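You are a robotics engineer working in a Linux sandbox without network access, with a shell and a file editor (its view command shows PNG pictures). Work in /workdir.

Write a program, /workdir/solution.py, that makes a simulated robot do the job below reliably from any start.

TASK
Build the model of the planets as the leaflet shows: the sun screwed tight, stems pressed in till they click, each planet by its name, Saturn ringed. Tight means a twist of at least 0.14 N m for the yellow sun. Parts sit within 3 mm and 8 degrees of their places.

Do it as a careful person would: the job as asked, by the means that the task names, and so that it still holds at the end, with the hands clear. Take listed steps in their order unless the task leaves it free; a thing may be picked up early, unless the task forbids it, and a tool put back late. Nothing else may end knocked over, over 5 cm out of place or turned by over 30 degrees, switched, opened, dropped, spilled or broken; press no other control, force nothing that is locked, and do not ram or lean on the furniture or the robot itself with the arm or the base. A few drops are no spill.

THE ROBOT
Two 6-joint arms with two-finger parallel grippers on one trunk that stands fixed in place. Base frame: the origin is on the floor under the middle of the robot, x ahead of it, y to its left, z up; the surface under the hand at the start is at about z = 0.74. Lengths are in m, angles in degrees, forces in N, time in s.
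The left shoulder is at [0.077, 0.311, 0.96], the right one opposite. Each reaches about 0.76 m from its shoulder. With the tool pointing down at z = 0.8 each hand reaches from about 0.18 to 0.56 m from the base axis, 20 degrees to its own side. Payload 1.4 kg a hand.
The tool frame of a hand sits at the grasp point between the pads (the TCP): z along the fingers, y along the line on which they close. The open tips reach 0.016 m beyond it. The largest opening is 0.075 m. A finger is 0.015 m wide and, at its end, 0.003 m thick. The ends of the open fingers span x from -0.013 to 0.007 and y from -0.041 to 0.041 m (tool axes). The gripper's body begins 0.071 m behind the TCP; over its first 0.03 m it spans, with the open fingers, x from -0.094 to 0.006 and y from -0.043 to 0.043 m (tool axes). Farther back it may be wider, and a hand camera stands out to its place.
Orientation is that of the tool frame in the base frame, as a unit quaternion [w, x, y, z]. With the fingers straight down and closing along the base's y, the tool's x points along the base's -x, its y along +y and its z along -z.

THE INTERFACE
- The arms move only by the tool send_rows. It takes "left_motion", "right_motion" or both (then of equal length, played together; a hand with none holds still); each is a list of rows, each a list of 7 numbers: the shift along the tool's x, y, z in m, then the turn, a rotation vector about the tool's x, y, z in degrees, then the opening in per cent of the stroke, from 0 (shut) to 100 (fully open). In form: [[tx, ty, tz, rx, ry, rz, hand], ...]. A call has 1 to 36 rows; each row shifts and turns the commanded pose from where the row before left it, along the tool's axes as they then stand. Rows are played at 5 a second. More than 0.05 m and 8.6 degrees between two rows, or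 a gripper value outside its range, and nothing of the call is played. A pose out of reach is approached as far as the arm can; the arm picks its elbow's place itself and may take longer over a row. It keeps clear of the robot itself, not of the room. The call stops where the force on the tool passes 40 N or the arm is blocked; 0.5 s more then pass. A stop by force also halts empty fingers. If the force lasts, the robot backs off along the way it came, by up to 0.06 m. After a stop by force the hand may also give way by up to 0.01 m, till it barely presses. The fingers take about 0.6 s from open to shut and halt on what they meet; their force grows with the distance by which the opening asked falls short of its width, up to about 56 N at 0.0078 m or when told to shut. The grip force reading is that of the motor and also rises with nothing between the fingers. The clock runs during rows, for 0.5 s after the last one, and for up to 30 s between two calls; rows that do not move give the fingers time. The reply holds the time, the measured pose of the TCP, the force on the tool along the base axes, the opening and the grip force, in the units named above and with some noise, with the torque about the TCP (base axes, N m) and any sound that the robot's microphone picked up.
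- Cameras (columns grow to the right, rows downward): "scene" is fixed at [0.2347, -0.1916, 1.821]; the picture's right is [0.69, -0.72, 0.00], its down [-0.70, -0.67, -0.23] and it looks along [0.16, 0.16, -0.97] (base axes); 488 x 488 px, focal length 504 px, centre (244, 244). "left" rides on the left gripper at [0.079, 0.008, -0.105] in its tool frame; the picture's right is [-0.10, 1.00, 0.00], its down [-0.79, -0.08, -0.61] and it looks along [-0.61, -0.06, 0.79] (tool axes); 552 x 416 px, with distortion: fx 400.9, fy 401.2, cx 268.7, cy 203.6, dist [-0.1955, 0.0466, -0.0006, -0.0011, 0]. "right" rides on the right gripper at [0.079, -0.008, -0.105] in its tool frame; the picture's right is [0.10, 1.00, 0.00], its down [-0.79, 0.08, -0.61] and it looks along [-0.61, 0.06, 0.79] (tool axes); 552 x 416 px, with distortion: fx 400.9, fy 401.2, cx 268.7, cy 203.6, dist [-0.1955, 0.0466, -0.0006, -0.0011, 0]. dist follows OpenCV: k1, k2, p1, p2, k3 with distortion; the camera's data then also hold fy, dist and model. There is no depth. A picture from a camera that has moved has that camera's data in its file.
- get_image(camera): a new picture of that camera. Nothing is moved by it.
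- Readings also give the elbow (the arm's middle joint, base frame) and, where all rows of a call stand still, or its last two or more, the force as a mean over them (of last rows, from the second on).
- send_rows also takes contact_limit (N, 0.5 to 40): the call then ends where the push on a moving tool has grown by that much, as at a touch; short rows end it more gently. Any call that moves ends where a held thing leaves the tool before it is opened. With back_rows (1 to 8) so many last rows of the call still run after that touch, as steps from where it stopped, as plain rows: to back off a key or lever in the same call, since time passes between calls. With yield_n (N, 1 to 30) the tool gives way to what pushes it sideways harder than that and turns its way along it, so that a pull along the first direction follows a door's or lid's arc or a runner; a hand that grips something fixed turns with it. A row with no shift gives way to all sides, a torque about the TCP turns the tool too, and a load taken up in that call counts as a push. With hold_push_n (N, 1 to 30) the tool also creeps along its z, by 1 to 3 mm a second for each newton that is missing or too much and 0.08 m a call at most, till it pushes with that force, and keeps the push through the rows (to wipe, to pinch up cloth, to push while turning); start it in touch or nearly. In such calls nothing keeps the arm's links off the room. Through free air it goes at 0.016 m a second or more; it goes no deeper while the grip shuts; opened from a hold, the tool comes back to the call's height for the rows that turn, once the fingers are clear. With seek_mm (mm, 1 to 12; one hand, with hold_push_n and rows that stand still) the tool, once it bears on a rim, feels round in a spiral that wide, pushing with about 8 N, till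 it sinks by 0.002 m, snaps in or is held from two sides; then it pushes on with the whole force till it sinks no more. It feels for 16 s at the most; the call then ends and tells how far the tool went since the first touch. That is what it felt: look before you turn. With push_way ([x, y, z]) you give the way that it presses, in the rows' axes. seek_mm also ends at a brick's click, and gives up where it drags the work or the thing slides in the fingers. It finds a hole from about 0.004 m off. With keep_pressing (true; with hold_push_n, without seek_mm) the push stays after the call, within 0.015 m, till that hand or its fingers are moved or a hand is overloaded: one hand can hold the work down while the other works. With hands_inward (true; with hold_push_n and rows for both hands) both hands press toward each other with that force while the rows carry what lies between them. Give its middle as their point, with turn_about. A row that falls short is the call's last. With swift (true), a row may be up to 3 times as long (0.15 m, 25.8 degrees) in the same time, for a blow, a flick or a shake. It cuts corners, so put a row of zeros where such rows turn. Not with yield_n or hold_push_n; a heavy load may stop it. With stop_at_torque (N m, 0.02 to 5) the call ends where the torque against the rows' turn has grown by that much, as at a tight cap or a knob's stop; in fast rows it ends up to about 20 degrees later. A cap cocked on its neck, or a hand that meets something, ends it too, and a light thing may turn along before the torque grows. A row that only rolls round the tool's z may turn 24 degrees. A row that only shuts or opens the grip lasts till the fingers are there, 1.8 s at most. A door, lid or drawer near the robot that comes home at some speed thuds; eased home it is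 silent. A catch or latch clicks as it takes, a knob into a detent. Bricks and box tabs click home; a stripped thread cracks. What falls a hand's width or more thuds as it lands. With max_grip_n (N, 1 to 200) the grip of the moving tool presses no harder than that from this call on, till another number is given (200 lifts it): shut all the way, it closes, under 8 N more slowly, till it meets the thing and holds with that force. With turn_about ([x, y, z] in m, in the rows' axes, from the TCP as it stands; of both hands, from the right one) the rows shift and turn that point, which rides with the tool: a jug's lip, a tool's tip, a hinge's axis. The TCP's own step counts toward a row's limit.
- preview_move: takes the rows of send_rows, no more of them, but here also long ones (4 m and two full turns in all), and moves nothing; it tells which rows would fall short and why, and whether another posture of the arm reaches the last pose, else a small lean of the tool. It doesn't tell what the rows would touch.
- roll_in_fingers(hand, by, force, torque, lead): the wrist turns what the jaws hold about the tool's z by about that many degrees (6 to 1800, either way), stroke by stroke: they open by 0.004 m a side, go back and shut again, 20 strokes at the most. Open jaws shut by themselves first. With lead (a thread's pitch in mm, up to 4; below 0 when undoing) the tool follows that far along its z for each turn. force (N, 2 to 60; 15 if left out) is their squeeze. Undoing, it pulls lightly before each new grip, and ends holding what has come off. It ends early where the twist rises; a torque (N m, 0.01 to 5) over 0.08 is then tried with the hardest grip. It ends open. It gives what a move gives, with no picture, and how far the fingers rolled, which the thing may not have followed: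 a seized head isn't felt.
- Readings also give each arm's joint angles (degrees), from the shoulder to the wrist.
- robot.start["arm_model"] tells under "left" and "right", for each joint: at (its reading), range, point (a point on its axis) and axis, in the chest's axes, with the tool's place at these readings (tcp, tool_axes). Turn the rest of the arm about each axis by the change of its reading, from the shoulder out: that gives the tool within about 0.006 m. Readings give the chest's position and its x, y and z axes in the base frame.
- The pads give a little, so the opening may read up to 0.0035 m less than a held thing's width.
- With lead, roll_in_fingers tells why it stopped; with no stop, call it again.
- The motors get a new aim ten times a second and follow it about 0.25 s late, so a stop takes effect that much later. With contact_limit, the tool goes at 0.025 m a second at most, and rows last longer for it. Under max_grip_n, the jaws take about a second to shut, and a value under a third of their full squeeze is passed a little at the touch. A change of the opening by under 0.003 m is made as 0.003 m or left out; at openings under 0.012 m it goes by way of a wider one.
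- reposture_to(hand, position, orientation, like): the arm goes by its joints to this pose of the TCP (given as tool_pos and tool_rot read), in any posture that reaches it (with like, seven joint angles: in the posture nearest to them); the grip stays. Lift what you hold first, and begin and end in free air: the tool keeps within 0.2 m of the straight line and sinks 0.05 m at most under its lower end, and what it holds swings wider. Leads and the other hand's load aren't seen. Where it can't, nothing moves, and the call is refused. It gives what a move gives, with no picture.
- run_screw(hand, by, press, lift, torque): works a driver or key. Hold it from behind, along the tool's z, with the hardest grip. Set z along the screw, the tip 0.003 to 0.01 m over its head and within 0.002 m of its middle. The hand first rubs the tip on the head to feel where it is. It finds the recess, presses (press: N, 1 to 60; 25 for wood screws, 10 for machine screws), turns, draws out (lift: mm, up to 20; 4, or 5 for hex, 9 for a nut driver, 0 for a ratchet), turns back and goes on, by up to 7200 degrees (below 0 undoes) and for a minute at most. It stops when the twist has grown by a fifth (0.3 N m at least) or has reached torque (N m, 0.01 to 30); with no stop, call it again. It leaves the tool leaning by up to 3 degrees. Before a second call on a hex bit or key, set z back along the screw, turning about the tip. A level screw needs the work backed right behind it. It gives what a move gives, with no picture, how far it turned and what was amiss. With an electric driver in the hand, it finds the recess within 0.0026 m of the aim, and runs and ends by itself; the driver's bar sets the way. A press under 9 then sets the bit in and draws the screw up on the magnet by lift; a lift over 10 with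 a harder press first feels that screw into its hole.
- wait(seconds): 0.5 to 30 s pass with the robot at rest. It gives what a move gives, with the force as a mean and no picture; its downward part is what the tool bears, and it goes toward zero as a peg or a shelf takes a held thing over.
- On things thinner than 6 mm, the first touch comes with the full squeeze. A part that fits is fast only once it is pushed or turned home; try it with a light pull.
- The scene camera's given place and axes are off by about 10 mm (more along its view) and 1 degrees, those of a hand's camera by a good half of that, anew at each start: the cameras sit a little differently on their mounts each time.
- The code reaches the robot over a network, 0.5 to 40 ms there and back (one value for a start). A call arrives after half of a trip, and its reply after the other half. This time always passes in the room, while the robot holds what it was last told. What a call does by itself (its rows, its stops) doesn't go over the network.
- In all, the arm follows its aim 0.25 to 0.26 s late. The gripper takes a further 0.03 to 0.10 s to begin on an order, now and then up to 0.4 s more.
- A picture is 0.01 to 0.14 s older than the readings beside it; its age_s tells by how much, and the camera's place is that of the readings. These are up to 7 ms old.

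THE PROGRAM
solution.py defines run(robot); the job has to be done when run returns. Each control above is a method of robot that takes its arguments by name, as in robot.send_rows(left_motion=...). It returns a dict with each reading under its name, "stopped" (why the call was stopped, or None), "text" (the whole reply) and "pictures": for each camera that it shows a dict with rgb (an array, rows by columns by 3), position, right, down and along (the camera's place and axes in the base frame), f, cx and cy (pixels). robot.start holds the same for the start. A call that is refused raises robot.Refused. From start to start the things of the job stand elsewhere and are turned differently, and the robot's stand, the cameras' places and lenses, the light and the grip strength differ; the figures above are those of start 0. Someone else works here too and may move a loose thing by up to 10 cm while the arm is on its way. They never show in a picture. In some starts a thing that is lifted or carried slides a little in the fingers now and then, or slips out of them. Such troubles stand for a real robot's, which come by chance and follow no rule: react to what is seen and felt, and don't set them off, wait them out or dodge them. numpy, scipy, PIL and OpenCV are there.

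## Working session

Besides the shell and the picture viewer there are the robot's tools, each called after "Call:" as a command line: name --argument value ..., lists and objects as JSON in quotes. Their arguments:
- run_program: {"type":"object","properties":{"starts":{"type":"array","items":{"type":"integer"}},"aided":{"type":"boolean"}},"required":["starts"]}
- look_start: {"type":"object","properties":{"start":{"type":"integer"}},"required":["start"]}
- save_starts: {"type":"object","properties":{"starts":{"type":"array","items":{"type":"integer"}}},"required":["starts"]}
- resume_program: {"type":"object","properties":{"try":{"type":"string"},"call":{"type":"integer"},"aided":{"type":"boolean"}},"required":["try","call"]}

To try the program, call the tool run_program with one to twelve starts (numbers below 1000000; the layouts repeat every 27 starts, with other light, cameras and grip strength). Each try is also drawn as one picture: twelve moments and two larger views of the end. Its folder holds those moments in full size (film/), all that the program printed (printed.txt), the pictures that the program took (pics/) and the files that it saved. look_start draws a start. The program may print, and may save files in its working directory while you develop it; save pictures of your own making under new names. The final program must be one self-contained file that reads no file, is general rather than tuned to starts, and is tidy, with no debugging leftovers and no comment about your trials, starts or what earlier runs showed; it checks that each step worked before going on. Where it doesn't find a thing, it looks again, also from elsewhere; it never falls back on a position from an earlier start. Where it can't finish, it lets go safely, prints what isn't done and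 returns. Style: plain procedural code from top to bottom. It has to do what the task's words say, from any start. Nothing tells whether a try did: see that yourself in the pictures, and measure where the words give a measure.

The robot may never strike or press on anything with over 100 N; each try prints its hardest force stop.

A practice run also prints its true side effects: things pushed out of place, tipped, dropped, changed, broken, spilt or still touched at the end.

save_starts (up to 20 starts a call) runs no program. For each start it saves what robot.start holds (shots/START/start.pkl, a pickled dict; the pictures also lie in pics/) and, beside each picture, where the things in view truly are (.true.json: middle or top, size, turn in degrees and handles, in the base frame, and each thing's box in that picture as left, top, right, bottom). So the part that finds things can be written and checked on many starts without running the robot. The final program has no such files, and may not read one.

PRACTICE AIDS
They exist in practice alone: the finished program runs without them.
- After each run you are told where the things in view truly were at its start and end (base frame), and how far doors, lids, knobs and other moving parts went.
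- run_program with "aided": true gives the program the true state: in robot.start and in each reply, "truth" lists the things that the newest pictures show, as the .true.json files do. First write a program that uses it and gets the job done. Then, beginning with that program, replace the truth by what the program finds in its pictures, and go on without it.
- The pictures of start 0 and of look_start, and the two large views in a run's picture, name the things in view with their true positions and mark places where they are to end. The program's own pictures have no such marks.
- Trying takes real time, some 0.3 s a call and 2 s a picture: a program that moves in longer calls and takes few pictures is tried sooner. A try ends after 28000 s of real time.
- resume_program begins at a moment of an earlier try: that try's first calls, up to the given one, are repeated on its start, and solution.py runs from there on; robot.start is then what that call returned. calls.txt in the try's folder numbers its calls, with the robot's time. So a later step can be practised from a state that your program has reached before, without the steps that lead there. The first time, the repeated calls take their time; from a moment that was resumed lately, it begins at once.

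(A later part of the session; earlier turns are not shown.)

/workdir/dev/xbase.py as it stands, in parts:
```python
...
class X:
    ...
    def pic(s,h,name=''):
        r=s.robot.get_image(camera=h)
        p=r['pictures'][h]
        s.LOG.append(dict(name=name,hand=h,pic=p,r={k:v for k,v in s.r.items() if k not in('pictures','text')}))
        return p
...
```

View /workdir/tmp/a.png

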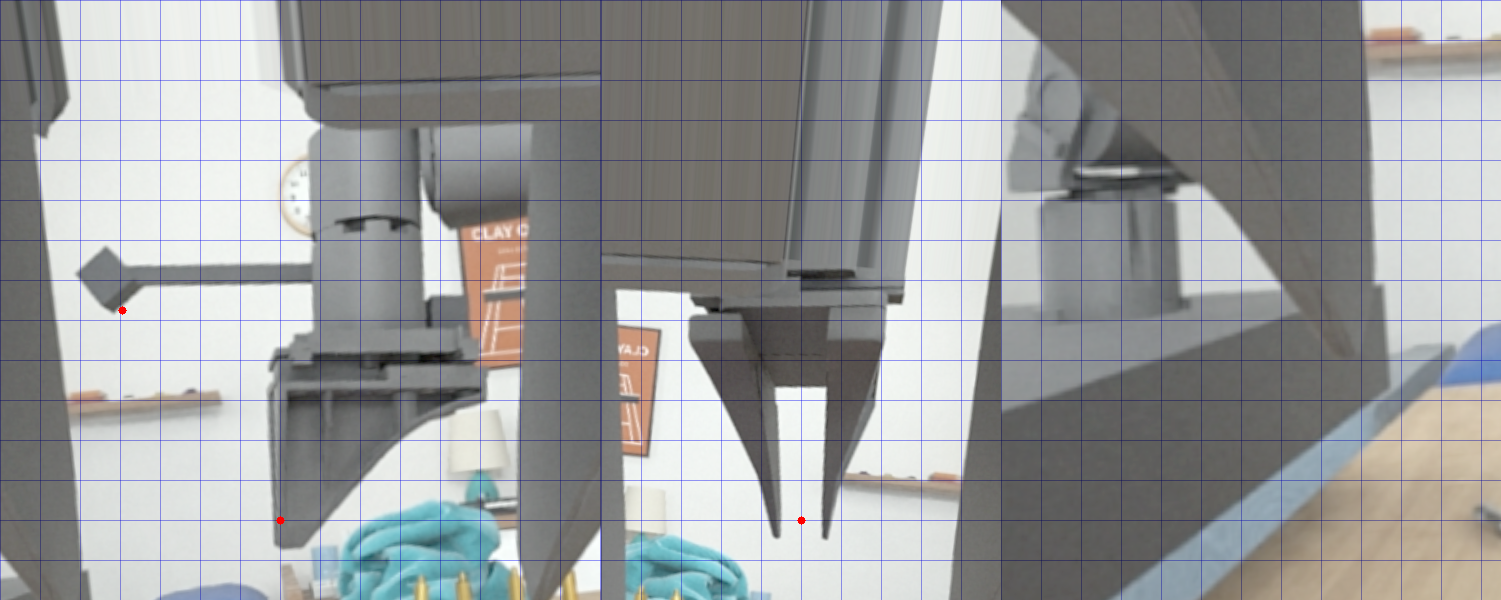

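```bash
cd /workdir
cat > dev/m1_base.py <<'E'
"""Build the model of the planets as its leaflet shows.

The hands first calibrate themselves on the printed board, and draw the board into
reach by its post. Then follow the leaflet's steps: the sun, the long stems, the short
stems, the planets of the long stems, Saturn's ring, the planets of the short stems.
Every part is measured in the hand cameras before it is taken, in the fingers, and in
its place. Lengths are in metres, poses are 4 x 4 matrices in the base frame.
"""
from types import SimpleNamespace

import cv2
import numpy as np
from scipy import ndimage

# ------------------------------------------------------------------ the robot

HANDS = ('left', 'right')
SIDE = {'left': 1, 'right': -1}
STROKE = 0.075
UPPER_ARM, FOREARM, WRIST, ELBOW_BEND = 0.264, 0.2522, 0.0738, 13.76
WRIST_IN_TOOL = np.array([-0.044, 0.0, -0.166])
JOINT_LOW = np.array([-148.0, -88, 18, -88, 2, -118])
JOINT_HIGH = np.array([173.0, 118, 175, 88, 178, 118])
UP = np.array([0.0, 0.0, 1.0])
TABLE = 0.740
TRAVEL_HEIGHT = 0.925

# Spread of an arm's errors: joint zeros, place and lean of its base, link lengths,
# turn and shift of its camera.
ERROR_SPREAD = np.repeat([0.04, 0.008, 0.01, 0.003, 0.008, 0.006], [6, 3, 3, 3, 3, 3])

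# -------------------------------------------------------------------- the kit

BOARD_TOP = 0.758
BOARD_HALF = np.array([0.17, 0.08])
POST = np.array([-0.132, 0.0, 0.0])
HOLES = {
    'Mercury': (-0.078, -0.040), 'Venus': (-0.055, 0.045),
    'Earth': (-0.026, -0.040), 'Mars': (0.0, 0.045),
    'Jupiter': (0.040, -0.040), 'Saturn': (0.070, 0.045),
    'Uranus': (0.115, -0.040), 'Neptune': (0.142, 0.045),
}
HOLE_RIM = 0.00575

S = SimpleNamespace()


class Failed(Exception):
    """A step could not be done."""


# ------------------------------------------------------------------- geometry

def rot(vector):
    return cv2.Rodrigues(np.asarray(vector, float))[0]


def rotvec(matrix):
    axis = np.array([matrix[2, 1] - matrix[1, 2], matrix[0, 2] - matrix[2, 0],
                     matrix[1, 0] - matrix[0, 1]]) / 2
    return axis / max(norm(axis), 1e-12) * np.arctan2(norm(axis), (np.trace(matrix[:3, :3]) - 1) / 2)


def norm(vector):
    return np.linalg.norm(vector, axis=-1)


def unit(vector):
    return vector / np.maximum(norm(vector), 1e-12)[..., None]


def wrap(degrees):
    return (degrees + 180) % 360 - 180


def bearing(vector):
    return np.degrees(np.arctan2(vector[1], vector[0]))


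def level(degrees):
    """The horizontal direction with this bearing."""
    angle = np.radians(degrees)
    return np.stack([np.cos(angle), np.sin(angle), 0 * angle], -1)


def pose(matrix, point):
    result = np.eye(4)
    result[:3, :3], result[:3, 3] = matrix, point
    return result


def inverse(frame):
    return pose(frame[:3, :3].T, -frame[:3, :3].T @ frame[:3, 3])


def place(frame, points):
    return np.asarray(points) @ frame[:3, :3].T + frame[:3, 3]


def shifted(frame, shift):
    return pose(frame[:3, :3], frame[:3, 3] + shift)


def turned(frame, vector, pivot):
    matrix = rot(vector)
    return pose(matrix, pivot - matrix @ pivot) @ frame


def flat_pose(x, y, yaw):
    """The board's frame when it lies at this place."""
    return pose(rot(np.radians(yaw) * UP), [x, y, BOARD_TOP])


def tool_pose(point, heading, tilt, held=(0, 0, 0)):
    """The tool with its point `held` at `point`, its camera looking along `heading`
    and its fingers leaning that way by `tilt`."""
    matrix = rot(np.radians(heading) * UP) @ rot([0, np.pi - np.radians(tilt), 0])
    return pose(matrix, point - matrix @ np.asarray(held))


def heading_of(tool):
    return wrap(bearing(tool[:3, 1]) - 90)


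def tilt_of(tool):
    return np.degrees(np.arctan2(-tool[2, 0], -tool[2, 2]))


def solve(residuals, start, spread, scale=np.inf, steps=3):
    """Robust least squares for unknowns that lie within `spread` of zero.
    Returns them, their residuals and their covariance."""
    x = np.array(start, float)
    for _ in range(steps):
        now = residuals(x)
        slope = np.array([(residuals(x + 1e-6 * e) - now) * 1e6 for e in np.eye(len(x))]).T
        weight = 1 / (1 + (now / scale) ** 2)
        normal = slope.T @ (slope * weight[:, None]) + np.diag(1 / spread ** 2)
        x -= np.linalg.solve(normal, slope.T @ (weight * now) + x / spread ** 2)
    return x, residuals(x), np.linalg.inv(normal)


# ----------------------------------------------------------------- kinematics

def shoulder(hand):
    return np.array([0.06, 0.3 * SIDE[hand], 0.96])


def radial(hand, point):
    return bearing(point - shoulder(hand))


def posture(hand, tool):
    """Joint angles, joint axes and points on these axes; the elbow is straight
    where the pose is out of reach."""
    base, x_axis, z_axis = shoulder(hand), tool[:3, 0], tool[:3, 2]
    wrist = place(tool, WRIST_IN_TOOL)
    yaw = radial(hand, wrist)
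    out, across = level(yaw), level(yaw + 90)
    pitch = np.arctan2(z_axis @ out, z_axis[2]) % (2 * np.pi)
    neck = wrist - WRIST * (np.sin(pitch) * out + np.cos(pitch) * UP)
    top = base + 0.02 * out
    span = neck - top
    cosine = (span @ span - UPPER_ARM ** 2 - FOREARM ** 2) / (2 * UPPER_ARM * FOREARM)
    bend = np.arccos(np.clip(cosine, -1, 1))
    lift = np.arctan2(span @ out, span[2]) - np.arctan2(
        FOREARM * np.sin(bend), UPPER_ARM + FOREARM * np.cos(bend))
    elbow = top + UPPER_ARM * (np.sin(lift) * out + np.cos(lift) * UP)
    pivot = np.cos(pitch) * out - np.sin(pitch) * UP
    swing = np.arcsin(np.clip(z_axis @ across, -1, 1))
    roll = np.arctan2(-pivot @ tool[:3, 1], pivot @ x_axis)
    angles = np.degrees([0, lift, bend, pitch - lift - bend, SIDE[hand] * swing, -SIDE[hand] * roll])
    angles += [-SIDE[hand] * yaw, 0, ELBOW_BEND - 100 * max(cosine - 1, 0), -ELBOW_BEND, 90, 0]
    return angles, (UP, across, across, across, pivot, z_axis), (base, top, elbow, neck, wrist, wrist)


def true_pose(hand, read, errors=None):
    """Where the tool truly is when the motors read this pose."""
    errors = S.errors[hand] if errors is None else errors
    _, axes, points = posture(hand, read)
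    links = np.array([unit(points[2] - points[1]), unit(points[3] - points[2]), axes[1]])
    tool = shifted(read, errors[12:15] @ links)
    for joint in range(5, -1, -1):
        tool = turned(tool, errors[joint] * axes[joint], points[joint])
    return shifted(turned(tool, errors[9:12], points[0]), errors[6:9])


def read_pose(hand, tool):
    """What the motors must read for the tool to be truly at this pose."""
    read = tool
    for _ in range(4):
        read = read @ inverse(true_pose(hand, read)) @ tool
    return read


def joint_room(hand, read):
    """Degrees that are left to the nearest joint limit."""
    angles = posture(hand, read)[0]
    return min((angles - JOINT_LOW).min(), (JOINT_HIGH - angles).min())


def reachable(hand, tool, room=2.0):
    return joint_room(hand, tool) > -25 and joint_room(hand, read_pose(hand, tool)) > room


def camera_mount(hand, errors):
    return S.mount[hand] @ pose(rot(errors[15:18]), errors[18:21])


# --------------------------------------------------------------------- motion

def reading(hand):
    w, *axis = S.reply[hand + '_tool_rot']
    vector = unit(np.array(axis)) * 2 * np.arctan2(norm(np.array(axis)), w)
    return pose(rot(vector), S.reply[hand + '_tool_pos'])


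def tool_now(hand):
    return true_pose(hand, reading(hand))


def gap_now(hand):
    return S.reply[hand + '_finger_gap']


def send(hand, rows, **options):
    """Play rows of shifts and turns at the present opening; True if all were played."""
    opening = 100 * S.opening[hand] / STROKE
    rows = [[float(value) for value in row] + [opening] for row in rows]
    for first in range(0, len(rows), 36):
        S.reply = S.robot.send_rows(**{hand + '_motion': rows[first:first + 36]}, **options)
        S.heard += S.reply['text'].lower()
        if S.reply['stopped']:
            S.command[hand] = reading(hand)
            return False
    return True


def follow(hand, reads, step=0.03, rest=0, **options):
    """Lead the command through these poses of the motors, in steps of at most `step`."""
    rows, last = [], S.command[hand]
    for goal in reads:
        shift, turn = goal[:3, 3] - last[:3, 3], rotvec(last[:3, :3].T @ goal[:3, :3])
        count = 1 + int(max(norm(shift) / step, np.degrees(norm(turn)) / 7))
        for index in range(count):
            axes = last[:3, :3] @ rot(turn * index / count)
            rows.append(np.r_[axes.T @ shift, np.degrees(turn)] / count)
        last = goal
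    S.command[hand] = last
    return send(hand, rows + [np.zeros(6)] * rest, **options)


def nudge(hand, shift, step=0.01, **options):
    return follow(hand, [shifted(S.command[hand], np.asarray(shift))], step, **options)


def move(hand, tool, step=0.02, **options):
    """Go straight from where the tool is to this pose."""
    goal, now = read_pose(hand, tool), reading(hand)
    if norm(now[:3, 3] - S.command[hand][:3, 3]) > 0.004:
        S.command[hand] = now
    return follow(hand, [goal], step, **options)


def settle(hand, tool, within=0.0005, tries=5):
    """Correct for sag and friction till the tool is at this pose."""
    goal = read_pose(hand, tool)
    for _ in range(tries):
        now, command = reading(hand), S.command[hand]
        shift, turn = goal[:3, 3] - now[:3, 3], rotvec(goal[:3, :3] @ now[:3, :3].T)
        if norm(shift) < within and np.degrees(norm(turn)) < 1.0:
            return
        if not follow(hand, [shifted(turned(command, turn, command[:3, 3]), shift)], 0.01):
            return


def swing_path(hand, start, goal):
    """Poses between two, on an arc round the shoulder, so that they stay in reach."""
    def polar(tool):
        yaw = radial(hand, tool[:3, 3])
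        return np.array([yaw, norm((tool[:3, 3] - shoulder(hand))[:2]), tool[2, 3],
                         wrap(heading_of(tool) - yaw), tilt_of(tool)])
    first, last = polar(start), polar(goal)
    count = 1 + int(np.max(np.abs(last - first) / [3.2, 0.028, 0.028, 4.5, 5]))
    path = []
    for yaw, radius, height, roll, tilt in np.linspace(first, last, count + 1)[1:-1]:
        point = shoulder(hand) + radius * level(yaw)
        path.append(tool_pose(np.r_[point[:2], height], yaw + roll, tilt))
    return path + [goal]


def raised(hand, tool, height):
    """This pose at the given height or over it, drawn in as far as the reach asks."""
    tool = shifted(tool, max(height - tool[2, 3], 0) * UP)
    inward = -level(radial(hand, tool[:3, 3]))
    for back in np.arange(0, 0.15, 0.005):
        if reachable(hand, shifted(tool, back * inward), 0.5):
            return shifted(tool, back * inward)
    return tool


def travel(hand, tool, height=TRAVEL_HEIGHT):
    """Go up, over everything, and down to this pose."""
    if norm(reading(hand)[:3, 3] - S.command[hand][:3, 3]) > 0.004:
        S.command[hand] = reading(hand)
    path = [raised(hand, tool_now(hand), height)]
    path += swing_path(hand, path[0], raised(hand, tool, height)) + [tool]
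    if not follow(hand, [read_pose(hand, stop) for stop in path], 0.04, rest=1):
        raise Failed(f'the {hand} arm was stopped on its way: {S.reply["stopped"]}')
    settle(hand, tool, 0.005, 2)


def grip(hand, opening, force=200):
    S.opening[hand] = float(np.clip(opening, 0, STROKE))
    send(hand, [np.zeros(6)] * 2, max_grip_n=force)


def park(hand):
    travel(hand, tool_pose(np.array([0.27, 0.42 * SIDE[hand], 0.95]), 0, 5))


E
cat > dev/m2_board.py <<'E'
# ------------------------------------------------------------------- pictures

def look(hand):
    """A new picture with its lens, and the camera's and the tool's true poses."""
    picture = S.robot.get_image(camera=hand)['pictures'][hand]
    rgb = cv2.GaussianBlur(picture['rgb'].astype(np.float32), (0, 0), 0.6)
    view = SimpleNamespace(
        hand=hand, rgb=rgb, read=reading(hand), gap=gap_now(hand),
        focal=np.array([picture['f'], picture.get('fy', picture['f'])]),
        centre=np.array([picture['cx'], picture['cy']]) - 0.5,
        dist=np.array(picture.get('dist', np.zeros(5)), float),
        bright=rgb @ np.float32([0.3, 0.5, 0.2]),
        blue=(rgb[..., 2] - rgb[..., 0]) / (rgb[..., 2] + rgb[..., 0] + 20))
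    return aim(view)


def aim(view):
    view.tool = true_pose(view.hand, view.read)
    view.camera = view.tool @ camera_mount(view.hand, S.errors[view.hand])
    return view


def project(view, points, camera=None):
    local = place(inverse(view.camera if camera is None else camera), points)
    x, y = np.moveaxis(np.clip(local[..., :2] / np.maximum(local[..., 2:], 1e-4), -3, 3), -1, 0)
    k1, k2, p1, p2, k3 = view.dist
    r2 = x * x + y * y
    gain = 1 + r2 * (k1 + r2 * (k2 + r2 * k3))
    return np.stack([x * gain + 2 * p1 * x * y + p2 * (r2 + 2 * x * x),
                     y * gain + 2 * p2 * x * y + p1 * (r2 + 2 * y * y)], -1) * view.focal + view.centre


def in_picture(view, pixels, border=4):
    return np.all((pixels > border) & (pixels < np.array(view.bright.shape[::-1]) - 1 - border), -1)


def sample(image, pixels):
    grid = np.float32(pixels).reshape(-1, 2)
    count = len(grid)
    grid = np.pad(grid, ((0, 256 - count % 256), (0, 0))).reshape(-1, 256, 2)
    values = cv2.remap(image, grid, None, cv2.INTER_LINEAR, borderMode=cv2.BORDER_REPLICATE)
    return values.reshape((-1,) + image.shape[2:])[:count].reshape(pixels.shape[:-1] + image.shape[2:])


def viewpoint(target, heading, tilt, distance):
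    """The tool pose from which the camera sees `target` this far away, just off the fingertips."""
    ahead = np.array([0.079, 0, -0.105]) + distance * unit(np.array([-0.5, 0, 0.866]))
    return tool_pose(np.asarray(target), heading, tilt, ahead)


def outline_pixels(view, points, tangents):
    """Pixels of an anticlockwise outline, with its outward normals in the picture."""
    pixels = project(view, points)
    along = unit(project(view, points + 1e-4 * tangents) - pixels)
    return pixels, np.stack([-along[..., 1], along[..., 0]], -1)


def profiles(image, pixels, normals, reach):
    """The image along each normal, in half pixels, averaged over three lines."""
    offsets = np.arange(-reach - 5, reach + 5.1, 0.5)
    lines = pixels[:, None] + normals[:, None] * offsets[:, None]
    sideways = (normals[:, ::-1] * [1, -1])[:, None]
    return sum(sample(image, lines + k * sideways) for k in (-1, 0, 1)) / 3, offsets


def best_peaks(response, allowed, offsets, reach, least):
    """Offset of the best peak on each profile, and whether there is one."""
    before, after = np.roll(response, 1, 1), np.roll(response, -1, 1)
    peak = allowed & (response >= before) & (response > after) & (response > least)
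    peak &= np.abs(offsets) <= reach
    worth = peak * np.sqrt(np.abs(response)) * np.exp(-0.5 * (offsets / reach) ** 2)
    at = np.arange(len(response)), worth.argmax(1)
    bend = np.minimum(before[at] + after[at] - 2 * response[at], -1e-6)
    return offsets[at[1]] + 0.25 * np.clip((before[at] - after[at]) / bend, -2, 2), peak[at]


def fit_outline(view, outline, detect, spread, reaches, start=None):
    """Draw a model's outline onto the edges in the picture. Returns the model's
    unknowns, their covariance and, for each outline point, whether it lies on an edge."""
    x = np.zeros(len(spread)) if start is None else start
    for reach in reaches:
        pixels, normals = outline_pixels(view, *outline(x))
        offsets, found = detect(x, pixels, normals, reach)
        found &= in_picture(view, pixels)
        edges = pixels + normals * offsets[:, None]

        def misses(x):
            return ((project(view, outline(x)[0]) - edges) * normals).sum(1)[found] / 0.7
        x, miss, covariance = solve(misses, x, spread, reach / 3.5, 2)
    agrees = found.copy()
    agrees[found] = np.abs(miss) < 1.3
    return x, covariance, agrees


# ------------------------------------------------------------------ the board

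ORBIT, RIM, FAR_EDGE, NEAR_EDGE = range(4)


def hole(name):
    return np.r_[HOLES[name], 0.0]


def board_lines(eye):
    """Points, tangents and kinds of the board's orbits, free rims and edges."""
    parts = []
    for name in HOLES:
        radius = norm(hole(name) - POST)
        y = np.linspace(-0.063, 0.063, 36)
        y = y[(np.abs(y - 0.0255) > 0.006) & (y > -0.053) & (np.abs(y - hole(name)[1]) > 0.008)]
        angles = np.degrees(np.arcsin(y / radius))
        parts.append((POST + radius * level(angles), level(angles + 90), ORBIT))
        if name not in S.stems:
            angles = np.arange(15, 360, 30)
            parts.append((hole(name) + HOLE_RIM * level(angles), level(angles + 90), RIM))
    for side in range(4):
        out, along = level(90 * side), level(90 * side + 90)
        distance, half = BOARD_HALF[side % 2], BOARD_HALF[1 - side % 2]
        steps = np.arange(0.008 - half, half - 0.004, 0.008)[:, None]
        parts.append((distance * out + steps * along, along + 0 * steps,
                      NEAR_EDGE if eye @ out > distance else FAR_EDGE))
    return (np.vstack([part[0] for part in parts]), np.vstack([part[1] for part in parts]),
            np.concatenate([np.full(len(part[0]), part[2]) for part in parts]))


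def track_board(view, guess, spread, reaches=(8, 6, 4, 3, 2)):
    """The board's pose as this view shows it, from a near guess; None if it doesn't fit."""
    points, tangents, kinds = board_lines(place(inverse(guess), view.camera[:3, 3]))
    kind = kinds[:, None]

    def moved(x):
        return shifted(turned(guess, x[:3], view.tool[:3, 3]), x[3:])

    def outline(x):
        frame = moved(x)
        return place(frame, points), tangents @ frame[:3, :3].T

    def detect(x, pixels, normals, reach):
        bright, offsets = profiles(view.bright, pixels, normals, reach)
        blue = profiles(view.blue, pixels, normals, reach)[0]
        slope = ndimage.gaussian_filter1d(bright, 1.6, axis=1, order=1)
        ridge = -4 * ndimage.gaussian_filter1d(bright, 2.0, axis=1, order=2)
        inner, outer = np.roll(blue, 8, 1), np.roll(blue, -8, 1)
        allowed = np.select(
            [kind == ORBIT, kind == RIM, kind == FAR_EDGE],
            [(inner > 0.12) & (outer > 0.12), (outer > 0.12) & (np.roll(blue, 3, 1) < 0),
             (inner > 0.12) & (outer < -0.06)], (inner > 0.12) & (np.roll(blue, -3, 1) > 0.12))
        response = np.select([kind == ORBIT, kind == FAR_EDGE], [ridge, slope], -slope)
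        return best_peaks(response, allowed, offsets, reach, 1.2)

    x, _, agrees = fit_outline(view, outline, detect, spread, reaches)
    pixels, normals = outline_pixels(view, *outline(x))
    open_blue = np.minimum(*[sample(view.blue, pixels + k * normals) for k in (-4, 4)]) > 0.12
    orbits = (kinds == ORBIT) & open_blue & in_picture(view, pixels)
    if orbits.sum() < 25 or agrees[orbits].mean() < 0.75 or agrees[kinds != ORBIT].sum() < 15:
        return None
    return moved(x)


def board_pattern(cell):
    """The board from above: where it is blue, and where it is printed on."""
    steps = np.arange(-round(0.2 / cell), round(0.2 / cell) + 1) * cell
    x, y = np.meshgrid(steps, steps)
    beyond = np.maximum(np.abs(x) - BOARD_HALF[0], np.abs(y) - BOARD_HALF[1])
    ink = np.zeros(x.shape)
    for hx, hy in HOLES.values():
        orbit = np.abs(np.hypot(x - POST[0], y) - np.hypot(hx - POST[0], hy)) < cell / 2
        label = (np.abs(x - hx) < 0.019) & (np.abs(y - hy + 0.02) < 0.004)
        ink = np.max([ink, 0.5 * orbit * (x > POST[0]), 0.7 * label,
                      np.hypot(x - hx, y - hy) < HOLE_RIM], 0)
    ink = ndimage.gaussian_filter(ink, 0.002 / cell) - ndimage.gaussian_filter(ink, 0.009 / cell)
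    return np.float32(np.where(beyond < 0, 1, -1.0 * (beyond < 0.02))), np.float32(ink * (beyond < 0))


def match_board(view, camera, middle, reach, yaws, cell):
    """The flat pose near `middle` at which the board's pattern best matches the picture."""
    cover = cv2.morphologyEx(np.uint8(view.blue > 0.12), cv2.MORPH_CLOSE, np.ones((13, 13))) > 0
    red = view.rgb[..., 0]
    ink = np.clip((red - cv2.medianBlur(np.uint8(red), 21)) / 60, 0, 1) * cover
    patterns, margin = board_pattern(cell), round(reach / cell)
    size = len(patterns[0])
    steps = (np.arange(size + 2 * margin) - size // 2 - margin) * cell
    x, y = np.meshgrid(middle[0] + steps, middle[1] + steps)
    pixels = project(view, np.stack([x, y, BOARD_TOP + 0 * x], -1), camera)
    maps = [sample(np.float32(image), pixels) * in_picture(view, pixels, 0)
            for image in (1.0 * cover - (view.blue < -0.1) * ~cover, 25 * cv2.blur(ink, (3, 3)))]
    best = None
    for yaw in yaws:
        turn = cv2.getRotationMatrix2D((size // 2, size // 2), -float(yaw), 1)
        scores = sum(cv2.matchTemplate(image, cv2.warpAffine(pattern, turn, (size, size)), cv2.TM_CCORR)
                     for image, pattern in zip(maps, patterns))
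        _, score, _, at = cv2.minMaxLoc(scores)
        if best is None or score > best[0]:
            best = score, *(middle[:2] + (np.array(at) - margin) * cell), yaw
    return best[1:]


def search_board(view, calibrated=True):
    """The board's pose, wherever it lies in this view; None if it isn't seen."""
    spread = np.repeat([0.01, 0.005] if calibrated else [0.05, 0.02], 3)
    leans = [0 * UP] + list(np.outer([0.012 if calibrated else 0.06], level(np.arange(0, 360, 60))).reshape(-1, 3))
    eye, ray = view.camera[:3, 3], view.camera[:3, 2]
    middle = eye + ray * min((BOARD_TOP - eye[2]) / min(ray[2], -0.1), 0.35)
    for lean in leans:
        camera = turned(view.camera, lean, view.tool[:3, 3])
        x, y, yaw = match_board(view, camera, middle, 0.24, np.arange(0, 360, 4), 0.004)
        for flip in (0, 180):
            near = match_board(view, camera, np.array([x, y]), 0.04, yaw + flip + np.arange(-6, 6.1, 1.5), 0.002)
            board = track_board(view, view.camera @ inverse(camera) @ flat_pose(*near), spread,
                                (12, 10, 8, 6, 4, 3, 2))
            if board is not None:
                return board
    return None


def flattened(board):
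    return flat_pose(*board[:2, 3], bearing(board[:3, 0]))


def see_board(view):
    """Bring the board's pose up to date from this view; False if it doesn't show it."""
    board = track_board(view, flattened(S.board), np.array([0.006, 0.006, 0.01, 0.003, 0.003, 0.002]))
    if board is None:
        board = search_board(view)
    if board is not None:
        S.board = board
    return board is not None


def board_views(hand, target, shots):
    """Views of a place on the board from those headings, tilts and distances that are in reach."""
    for roll, tilt, distance in shots:
        heading = radial(hand, target) + roll
        for closer in np.arange(0, 0.2, 0.02):
            tool = viewpoint(target - closer * level(heading - roll), heading, tilt, distance)
            tool = shifted(tool, max(S.clear_height - tool[2, 3], 0) * UP)
            if reachable(hand, tool, 4) and place(tool, [0.089, 0, -0.119])[0] > 0.17:
                travel(hand, tool, min(tool[2, 3], TRAVEL_HEIGHT))
                yield look(hand)
                break


def find_board(hand):
    """Look over the board again, from farther off and from several places if need be."""
    here = S.board[:3, 3]
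    for target in [here] + [here + 0.12 * level(angle) for angle in (0, 90, 270, 180)]:
        for view in board_views(hand, target, [(0, 0, 0.3), (40, 5, 0.32)]):
            if see_board(view):
                return view
    raise Failed('the board was not found')


# ---------------------------------------------------------------- calibration

def fingertip(view, side):
    return np.array([0.005, side * (view.gap / 2 + 0.0012), 0.016])


def fingertip_pixels(views):
    """Where the open fingertips are in these views: they stay dark whatever lies behind."""
    lightest = np.max([view.bright / np.median(view.bright[:110]).clip(110) for view in views], 0)
    tips = []
    for side in (-1, 1):
        view = views[0]
        tip, root = project(view, place(view.tool, fingertip(view, side) - [[0, 0, 0], [0, 0, 0.01]]))
        down = unit(root - tip)
        across = np.array([down[1], -down[0]])
        u, v = np.meshgrid(np.arange(-70, 70, 0.25), np.arange(-60, 80, 0.25))
        patch = sample(lightest, tip + u[..., None] * across + v[..., None] * down)
        dark = patch < cv2.threshold(np.uint8(np.clip(patch, 0, 1) * 255), 0, 1, cv2.THRESH_OTSU)[0] / 255
        labels = ndimage.label(ndimage.binary_opening(dark, np.ones((9, 9))))[0]
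        finger = labels == np.bincount(labels[-1], minlength=2)[1:].argmax() + 1
        top = finger.any(1).argmax()
        if top == 0 or not 16 < finger[top + 16].sum() < 70:
            return None
        tips.append(tip + u[0, finger[top + 16]].mean() * across + v[top, 0] * down)
    return np.array(tips)


def fit_errors():
    """The arms' errors and the board's places that best explain all sightings of it."""
    count = len(ERROR_SPREAD)
    guesses = {epoch: flattened(view.camera @ seen) for view, seen, epoch in S.sightings}

    def board_at(x, epoch):
        offset = x[2 * count + 3 * list(guesses).index(epoch):][:3]
        return guesses[epoch] @ pose(rot(offset[2] * UP), np.r_[offset[:2], 0])

    def misses(x):
        errors = dict(zip(HANDS, x[:2 * count].reshape(2, count)))
        result = []
        for view, seen, epoch in S.sightings:
            camera = true_pose(view.hand, view.read, errors[view.hand]) @ camera_mount(view.hand, errors[view.hand])
            miss = inverse(camera) @ board_at(x, epoch) @ inverse(seen)
            result += [rotvec(miss) / 0.003, (place(miss, 0.16 * UP) - 0.16 * UP) / 0.0008]
        for hand, (view, pixels) in S.fingertips.items():
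            tips = np.array([fingertip(view, side) for side in (-1, 1)])
            result.append((project(view, tips, camera_mount(hand, errors[hand])) - pixels).ravel() / 0.5)
        return np.concatenate(result)

    spread = np.r_[ERROR_SPREAD, ERROR_SPREAD, np.full(3 * len(guesses), 0.2)]
    x = np.r_[S.errors['left'], S.errors['right'], np.zeros(3 * len(guesses))]
    x = solve(misses, x, spread, steps=1)[0]
    x = solve(misses, x, spread, 3, 2)[0]
    S.errors = dict(zip(HANDS, x[:2 * count].reshape(2, count)))
    S.board = board_at(x, S.sightings[-1][2])
    for view in S.views:
        aim(view)


def sight_board(view):
    """Add this view of the board to the calibration, if it shows the board."""
    S.views.append(view)
    known = sum(old.hand == view.hand for old, _, _ in S.sightings)
    board = None
    if known:
        board = track_board(view, S.board, np.repeat([0.02, 0.008], 3), (12, 10, 8, 6, 4, 3, 2))
    if board is None:
        board = search_board(view, known > 3)
    if board is None:
        return False
    if known and (norm((board - S.board)[:2, 3]) > 0.02 or norm(rotvec(inverse(board) @ S.board)) > 0.08):
        S.epoch += 1
    S.sightings.append((view, inverse(view.camera) @ board, S.epoch))
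    if known < 4:
        fit_errors()
    return True


def calibrate(hand):
    """Find the board with this hand's camera and learn the arm's errors from views of it."""
    side = SIDE[hand]
    views = [look(hand)]
    places = [S.board[:3, 3]] + [np.array([x, y, BOARD_TOP]) for x in (0.46, 0.32) for y in (0.0, 0.16, -0.16)]
    if not any(sight_board(view) for target in places
               for view in board_views(hand, target, [(0, 0, 0.33), (30 * side, 5, 0.3)])):
        raise Failed('the board was not found')
    S.epoch += 1
    shots = [(-45, 20, 0.3), (-90, 0, 0.26), (-40, -8, 0.24), (0, 28, 0.27),
             (40, 15, 0.32), (85, 0, 0.25), (20, 0, 0.23)]
    for attempt in range(3):
        for view in board_views(hand, S.board[:3, 3] - 0.04 * attempt * level(0), shots):
            sight_board(view)
        pixels = fingertip_pixels(views + [view for view in S.views if view.hand == hand])
        if pixels is not None and sum(view.hand == hand for view, _, _ in S.sightings) > 5:
            S.fingertips[hand] = views[0], pixels
            fit_errors()
            return
    raise Failed(f'the {hand} hand could not be calibrated')


E
cat > dev/m8_begin.py <<'E'
# -------------------------------------------------------------------- the job

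def begin(robot):
    S.robot, S.reply, S.heard = robot, robot.start, ''
    S.command = {hand: reading(hand) for hand in HANDS}
    S.opening = {hand: STROKE for hand in HANDS}
    S.errors = {hand: np.zeros(len(ERROR_SPREAD)) for hand in HANDS}
    S.mount = {}
    for hand in HANDS:
        picture = robot.start['pictures'][hand]
        u, _, v = np.linalg.svd(np.array([picture['right'], picture['down'], picture['along']]).T)
        S.mount[hand] = inverse(reading(hand)) @ pose(u @ v, picture['position'])
    S.views, S.sightings, S.fingertips, S.epoch = [], [], {}, 0
    S.board = flat_pose(0.46, 0.07, 0)
    S.clear_height = 0.865
    S.stems = {}


E
cat > dev/harness.py <<'E'
import pickle as _pk, time as _tm
np.set_printoptions(precision=4, suppress=True, linewidth=200)
_look = look
_N = [0]
def look(hand):
    import sys
    v = _look(hand); _N[0] += 1; v.n = _N[0]
    f = sys._getframe(1); who = []
    while f and len(who) < 3 and f.f_code.co_name != 'run': who.append(f.f_code.co_name); f = f.f_back
    v.who = '<'.join(who)
    d = {k: x for k, x in vars(v).items() if k not in ('rgb', 'bright', 'blue')}
    d['rgb8'] = _RAW[0]; d['board'] = S.board; d['stems'] = dict(S.stems); d['t'] = S.reply['t']; d['truth'] = _RAW[1]; d['call'] = _CALLS[0]
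    d['extra'] = {k: getattr(S, k) for k in ('parts', 'held', 'gain') if hasattr(S, k)}
    _pk.dump(d, open(f'v{v.n:03d}.pkl', 'wb'))
    return v
_RAW = [None, None]; _CALLS = [0]
class _Rob:
    def __init__(s, r): s.r = r; s.start = r.start; s.Refused = r.Refused
    def __getattr__(s, k):
        f = getattr(s.r, k)
        def g(**a):
            o = f(**a); _CALLS[0] += 1
            if k == 'get_image': _RAW[0] = o['pictures'][a['camera']]['rgb']
            _RAW[1] = o.get('truth', _RAW[1])
            return o
        return g
def checkpoint(name):
    d = {k: x for k, x in vars(S).items() if k not in ('robot',)}
    d['views'] = []; d['sightings'] = []; d['fingertips'] = {}; d['reply'] = {k: x for k, x in S.reply.items() if k != 'pictures'}; d['heard'] = ''
    _pk.dump((d, _CALLS[0], _N[0]), open(f'ck_{name}.pkl', 'wb')); print('checkpoint', name, 'call', _CALLS[0], 't', S.reply['t'])
def restore(robot, path):
    d, c, n = _pk.load(open(path, 'rb')); vars(S).update(d); S.robot = robot; _CALLS[0] = c; _N[0] = n
E
cat > dev/build.sh <<'E'
#!/bin/bash
# build.sh [experiment.py]: dev build with harness, or the final one without arguments
cd /workdir/dev
if [ -n "$1" ]; then cat m[1-9]*.py harness.py "$1" > ../solution.py; else cat m[1-9]*.py > ../solution.py; fi
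python3 -m py_compile ../solution.py && wc -l ../solution.py
E
chmod +x dev/build.sh
cat > dev/x_survey.py <<'E'
def run(robot):
    begin(_Rob(robot));t0=_tm.time()
    for hand in HANDS:
        calibrate(hand)
        e=S.errors[hand];print(hand,len(S.sightings),len(S.views),np.degrees(e[:6]).round(1),(e[6:9]*1e3).round(1),(e[18:]*1e3).round(1),S.board[:3,3],round(bearing(S.board[:3,0]),1),round(_tm.time()-t0))
        s=SIDE[hand];y0=S.board[1,3]+0.29*s
        for x,dy,hd,tilt,d in ((0.30,-0.1,0,0,0.3),(0.33,0.05,0,0,0.3),(0.46,0,0,0,0.3),(0.58,0,0,10,0.3),(0.6,0,-30*s,15,0.27),(0.5,0,40*s,5,0.27)):
            tool=viewpoint([x,y0+dy*s,0.75],hd,tilt,d);tool=shifted(tool,max(0.875-tool[2,3],0)*UP)
            if reachable(hand,tool): travel(hand,tool,0.88);look(hand)
            else: print('skip',x)
        park(hand)
    checkpoint('cal')
E
dev/build.sh x_survey.py
```

```text
733 ../solution.py
```

Call:
run_program --starts '[3,14]' --aided true

```text
start 3: the program ran to its end; ended at 115 s after 63 calls; force stops 0; side effects: none; picture: runs/009_start3/film.png
truly, at the start (base frame, m): planet board middle [0.515, 0.083, 0.77], turned -84.0 degrees; grey planet middle [0.513, -0.276, 0.754], turned -89.0 degrees; cream planet middle [0.447, -0.197, 0.757], turned -89.0 degrees; blue planet middle [0.581, -0.274, 0.757], turned -89.0 degrees; red planet middle [0.512, -0.196, 0.755], turned -89.0 degrees; orange planet middle [0.652, -0.193, 0.766], turned -89.0 degrees; planet ring middle [0.632, 0.41, 0.755], turned -90.0 degrees; beige planet middle [0.653, -0.273, 0.762], turned -89.0 degrees; teal planet middle [0.448, -0.277, 0.76], turned -89.0 degrees; purple planet middle [0.58, -0.194, 0.759], turned -89.0 degrees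; short silver stem middle [0.391, 0.317, 0.749], turned 156.0 degrees; long gold stem middle [0.435, 0.4, 0.786], turned -90.0 degrees; short silver stem middle [0.48, 0.33, 0.771], turned -90.0 degrees; long gold stem middle [0.48, 0.4, 0.786], turned -90.0 degrees; short silver stem middle [0.525, 0.33, 0.771], turned -90.0 degrees; long gold stem middle [0.525, 0.4, 0.786], turned -90.0 degrees
truly, at the end (base frame, m): planet board middle [0.515, 0.083, 0.77], turned -84.0 degrees; grey planet middle [0.513, -0.276, 0.754], turned -89.0 degrees; cream planet middle [0.447, -0.197, 0.757], turned -89.0 degrees; blue planet middle [0.581, -0.274, 0.757], turned -89.0 degrees; red planet middle [0.512, -0.196, 0.755], turned -89.0 degrees; orange planet middle [0.652, -0.193, 0.766], turned -89.0 degrees; planet ring middle [0.632, 0.41, 0.755], turned -90.0 degrees; beige planet middle [0.653, -0.273, 0.762], turned -89.0 degrees; teal planet middle [0.448, -0.277, 0.76], turned -89.0 degrees; purple planet middle [0.58, -0.194, 0.759], turned -89.0 degrees; short silver stem middle [0.391, 0.317, 0.749], turned 156.0 degrees; long gold stem middle [0.435, 0.4, 0.786], turned -90.0 degrees; short silver stem middle [0.48, 0.33, 0.771], turned -90.0 degrees; long gold stem middle [0.48, 0.4, 0.786], turned -90.0 degrees; short silver stem middle [0.525, 0.33, 0.771], turned -90.0 degrees; long gold stem middle [0.525, 0.4, 0.786], turned -90.0 degrees
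left 8 8 [-0.  -0.3 -0.1 -2.4 -0.2  1.9] [ 0.  -0.  -5.6] [ 6.2 -0.9  4.8] [0.5274 0.0858 0.758 ] -83.9 40
right 16 16 [-1.6 -0.5  1.   1.7 -0.   2.5] [ 3.7  0.1 -4.5] [-1.9 -5.1  0.3] [0.5197 0.0716 0.758 ] -85.7 109
checkpoint cal call 63 t 115.4

start 14: the program ran to its end; ended at 113 s after 66 calls; force stops 0; side effects: none; picture: runs/009_start14/film.png
truly, at the start (base frame, m): planet board middle [0.481, 0.121, 0.77], turned -10.0 degrees; grey planet middle [0.49, -0.162, 0.754], turned -91.0 degrees; cream planet middle [0.426, -0.081, 0.757], turned -91.0 degrees; blue planet middle [0.558, -0.163, 0.757], turned -91.0 degrees; red planet middle [0.491, -0.082, 0.755], turned -91.0 degrees; orange planet middle [0.631, -0.084, 0.766], turned -91.0 degrees; planet ring middle [0.632, 0.51, 0.755], turned -90.0 degrees; beige planet middle [0.63, -0.164, 0.762], turned -91.0 degrees; teal planet middle [0.425, -0.161, 0.76], turned -91.0 degrees; purple planet middle [0.559, -0.083, 0.759], turned -91.0 degrees; short silver stem middle [0.417, 0.374, 0.746], turned -5.0 degrees; long gold stem middle [0.435, 0.5, 0.786], turned -90.0 degrees; short silver stem middle [0.48, 0.43, 0.771], turned -90.0 degrees; long gold stem middle [0.48, 0.5, 0.786], turned -90.0 degrees; short silver stem middle [0.525, 0.43, 0.771], turned -90.0 degrees; long gold stem middle [0.525, 0.5, 0.786], turned -90.0 degrees
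truly, at the end (base frame, m): planet board middle [0.481, 0.121, 0.77], turned -10.0 degrees; grey planet middle [0.49, -0.162, 0.754], turned -91.0 degrees; cream planet middle [0.426, -0.081, 0.757], turned -91.0 degrees; blue planet middle [0.558, -0.163, 0.757], turned -91.0 degrees; red planet middle [0.491, -0.082, 0.755], turned -91.0 degrees; orange planet middle [0.631, -0.084, 0.766], turned -91.0 degrees; planet ring middle [0.632, 0.51, 0.755], turned -90.0 degrees; beige planet middle [0.63, -0.164, 0.762], turned -91.0 degrees; teal planet middle [0.425, -0.161, 0.76], turned -91.0 degrees; purple planet middle [0.559, -0.083, 0.759], turned -91.0 degrees; short silver stem middle [0.417, 0.374, 0.746], turned -5.0 degrees; long gold stem middle [0.435, 0.5, 0.786], turned -90.0 degrees; short silver stem middle [0.48, 0.43, 0.771], turned -90.0 degrees; long gold stem middle [0.48, 0.5, 0.786], turned -90.0 degrees; short silver stem middle [0.525, 0.43, 0.771], turned -90.0 degrees; long gold stem middle [0.525, 0.5, 0.786], turned -90.0 degrees
left 8 8 [-0.  -0.3  1.4  1.5 -0.1 -2.9] [ 0.  -0.  -0.7] [ 3.6 -2.5 -5.7] [0.4667 0.1193 0.758 ] -10.0 36
right 16 16 [ 0.5 -0.6  0.8  0.1 -0.2 -1.6] [-1.3  0.7 -5.1] [-2.2  0.3 10.8] [0.4721 0.1236 0.758 ] -9.4 107
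checkpoint cal call 66 t 113.0
```

```bash
cd /workdir; ls; ls dev; wc -l dev/*.py; cat dev/build.sh
```

```text
__pycache__
dev
pics
runs
shots
solution.py
start0
tmp
__pycache__
ba0.py
ba1.py
build.sh
cal.py
cal2.py
cal3.py
cam.py
harness.py
kin.py
m1_base.py
m2_board.py
m8_begin.py
mont.py
trk.py
x_survey.py
xbase.py
  102 dev/ba0.py
   40 dev/ba1.py
   41 dev/cal.py
   33 dev/cal2.py
   17 dev/cal3.py
   14 dev/cam.py
   32 dev/harness.py
   37 dev/kin.py
  320 dev/m1_base.py
  351 dev/m2_board.py
   18 dev/m8_begin.py
   12 dev/mont.py
   87 dev/trk.py
   12 dev/x_survey.py
   33 dev/xbase.py
 1149 total
#!/bin/bash
# build.sh [experiment.py]: dev build with harness, or the final one without arguments
cd /workdir/dev
if [ -n "$1" ]; then cat m[1-9]*.py harness.py "$1" > ../solution.py; else cat m[1-9]*.py > ../solution.py; fi
python3 -m py_compile ../solution.py && wc -l ../solution.py
```

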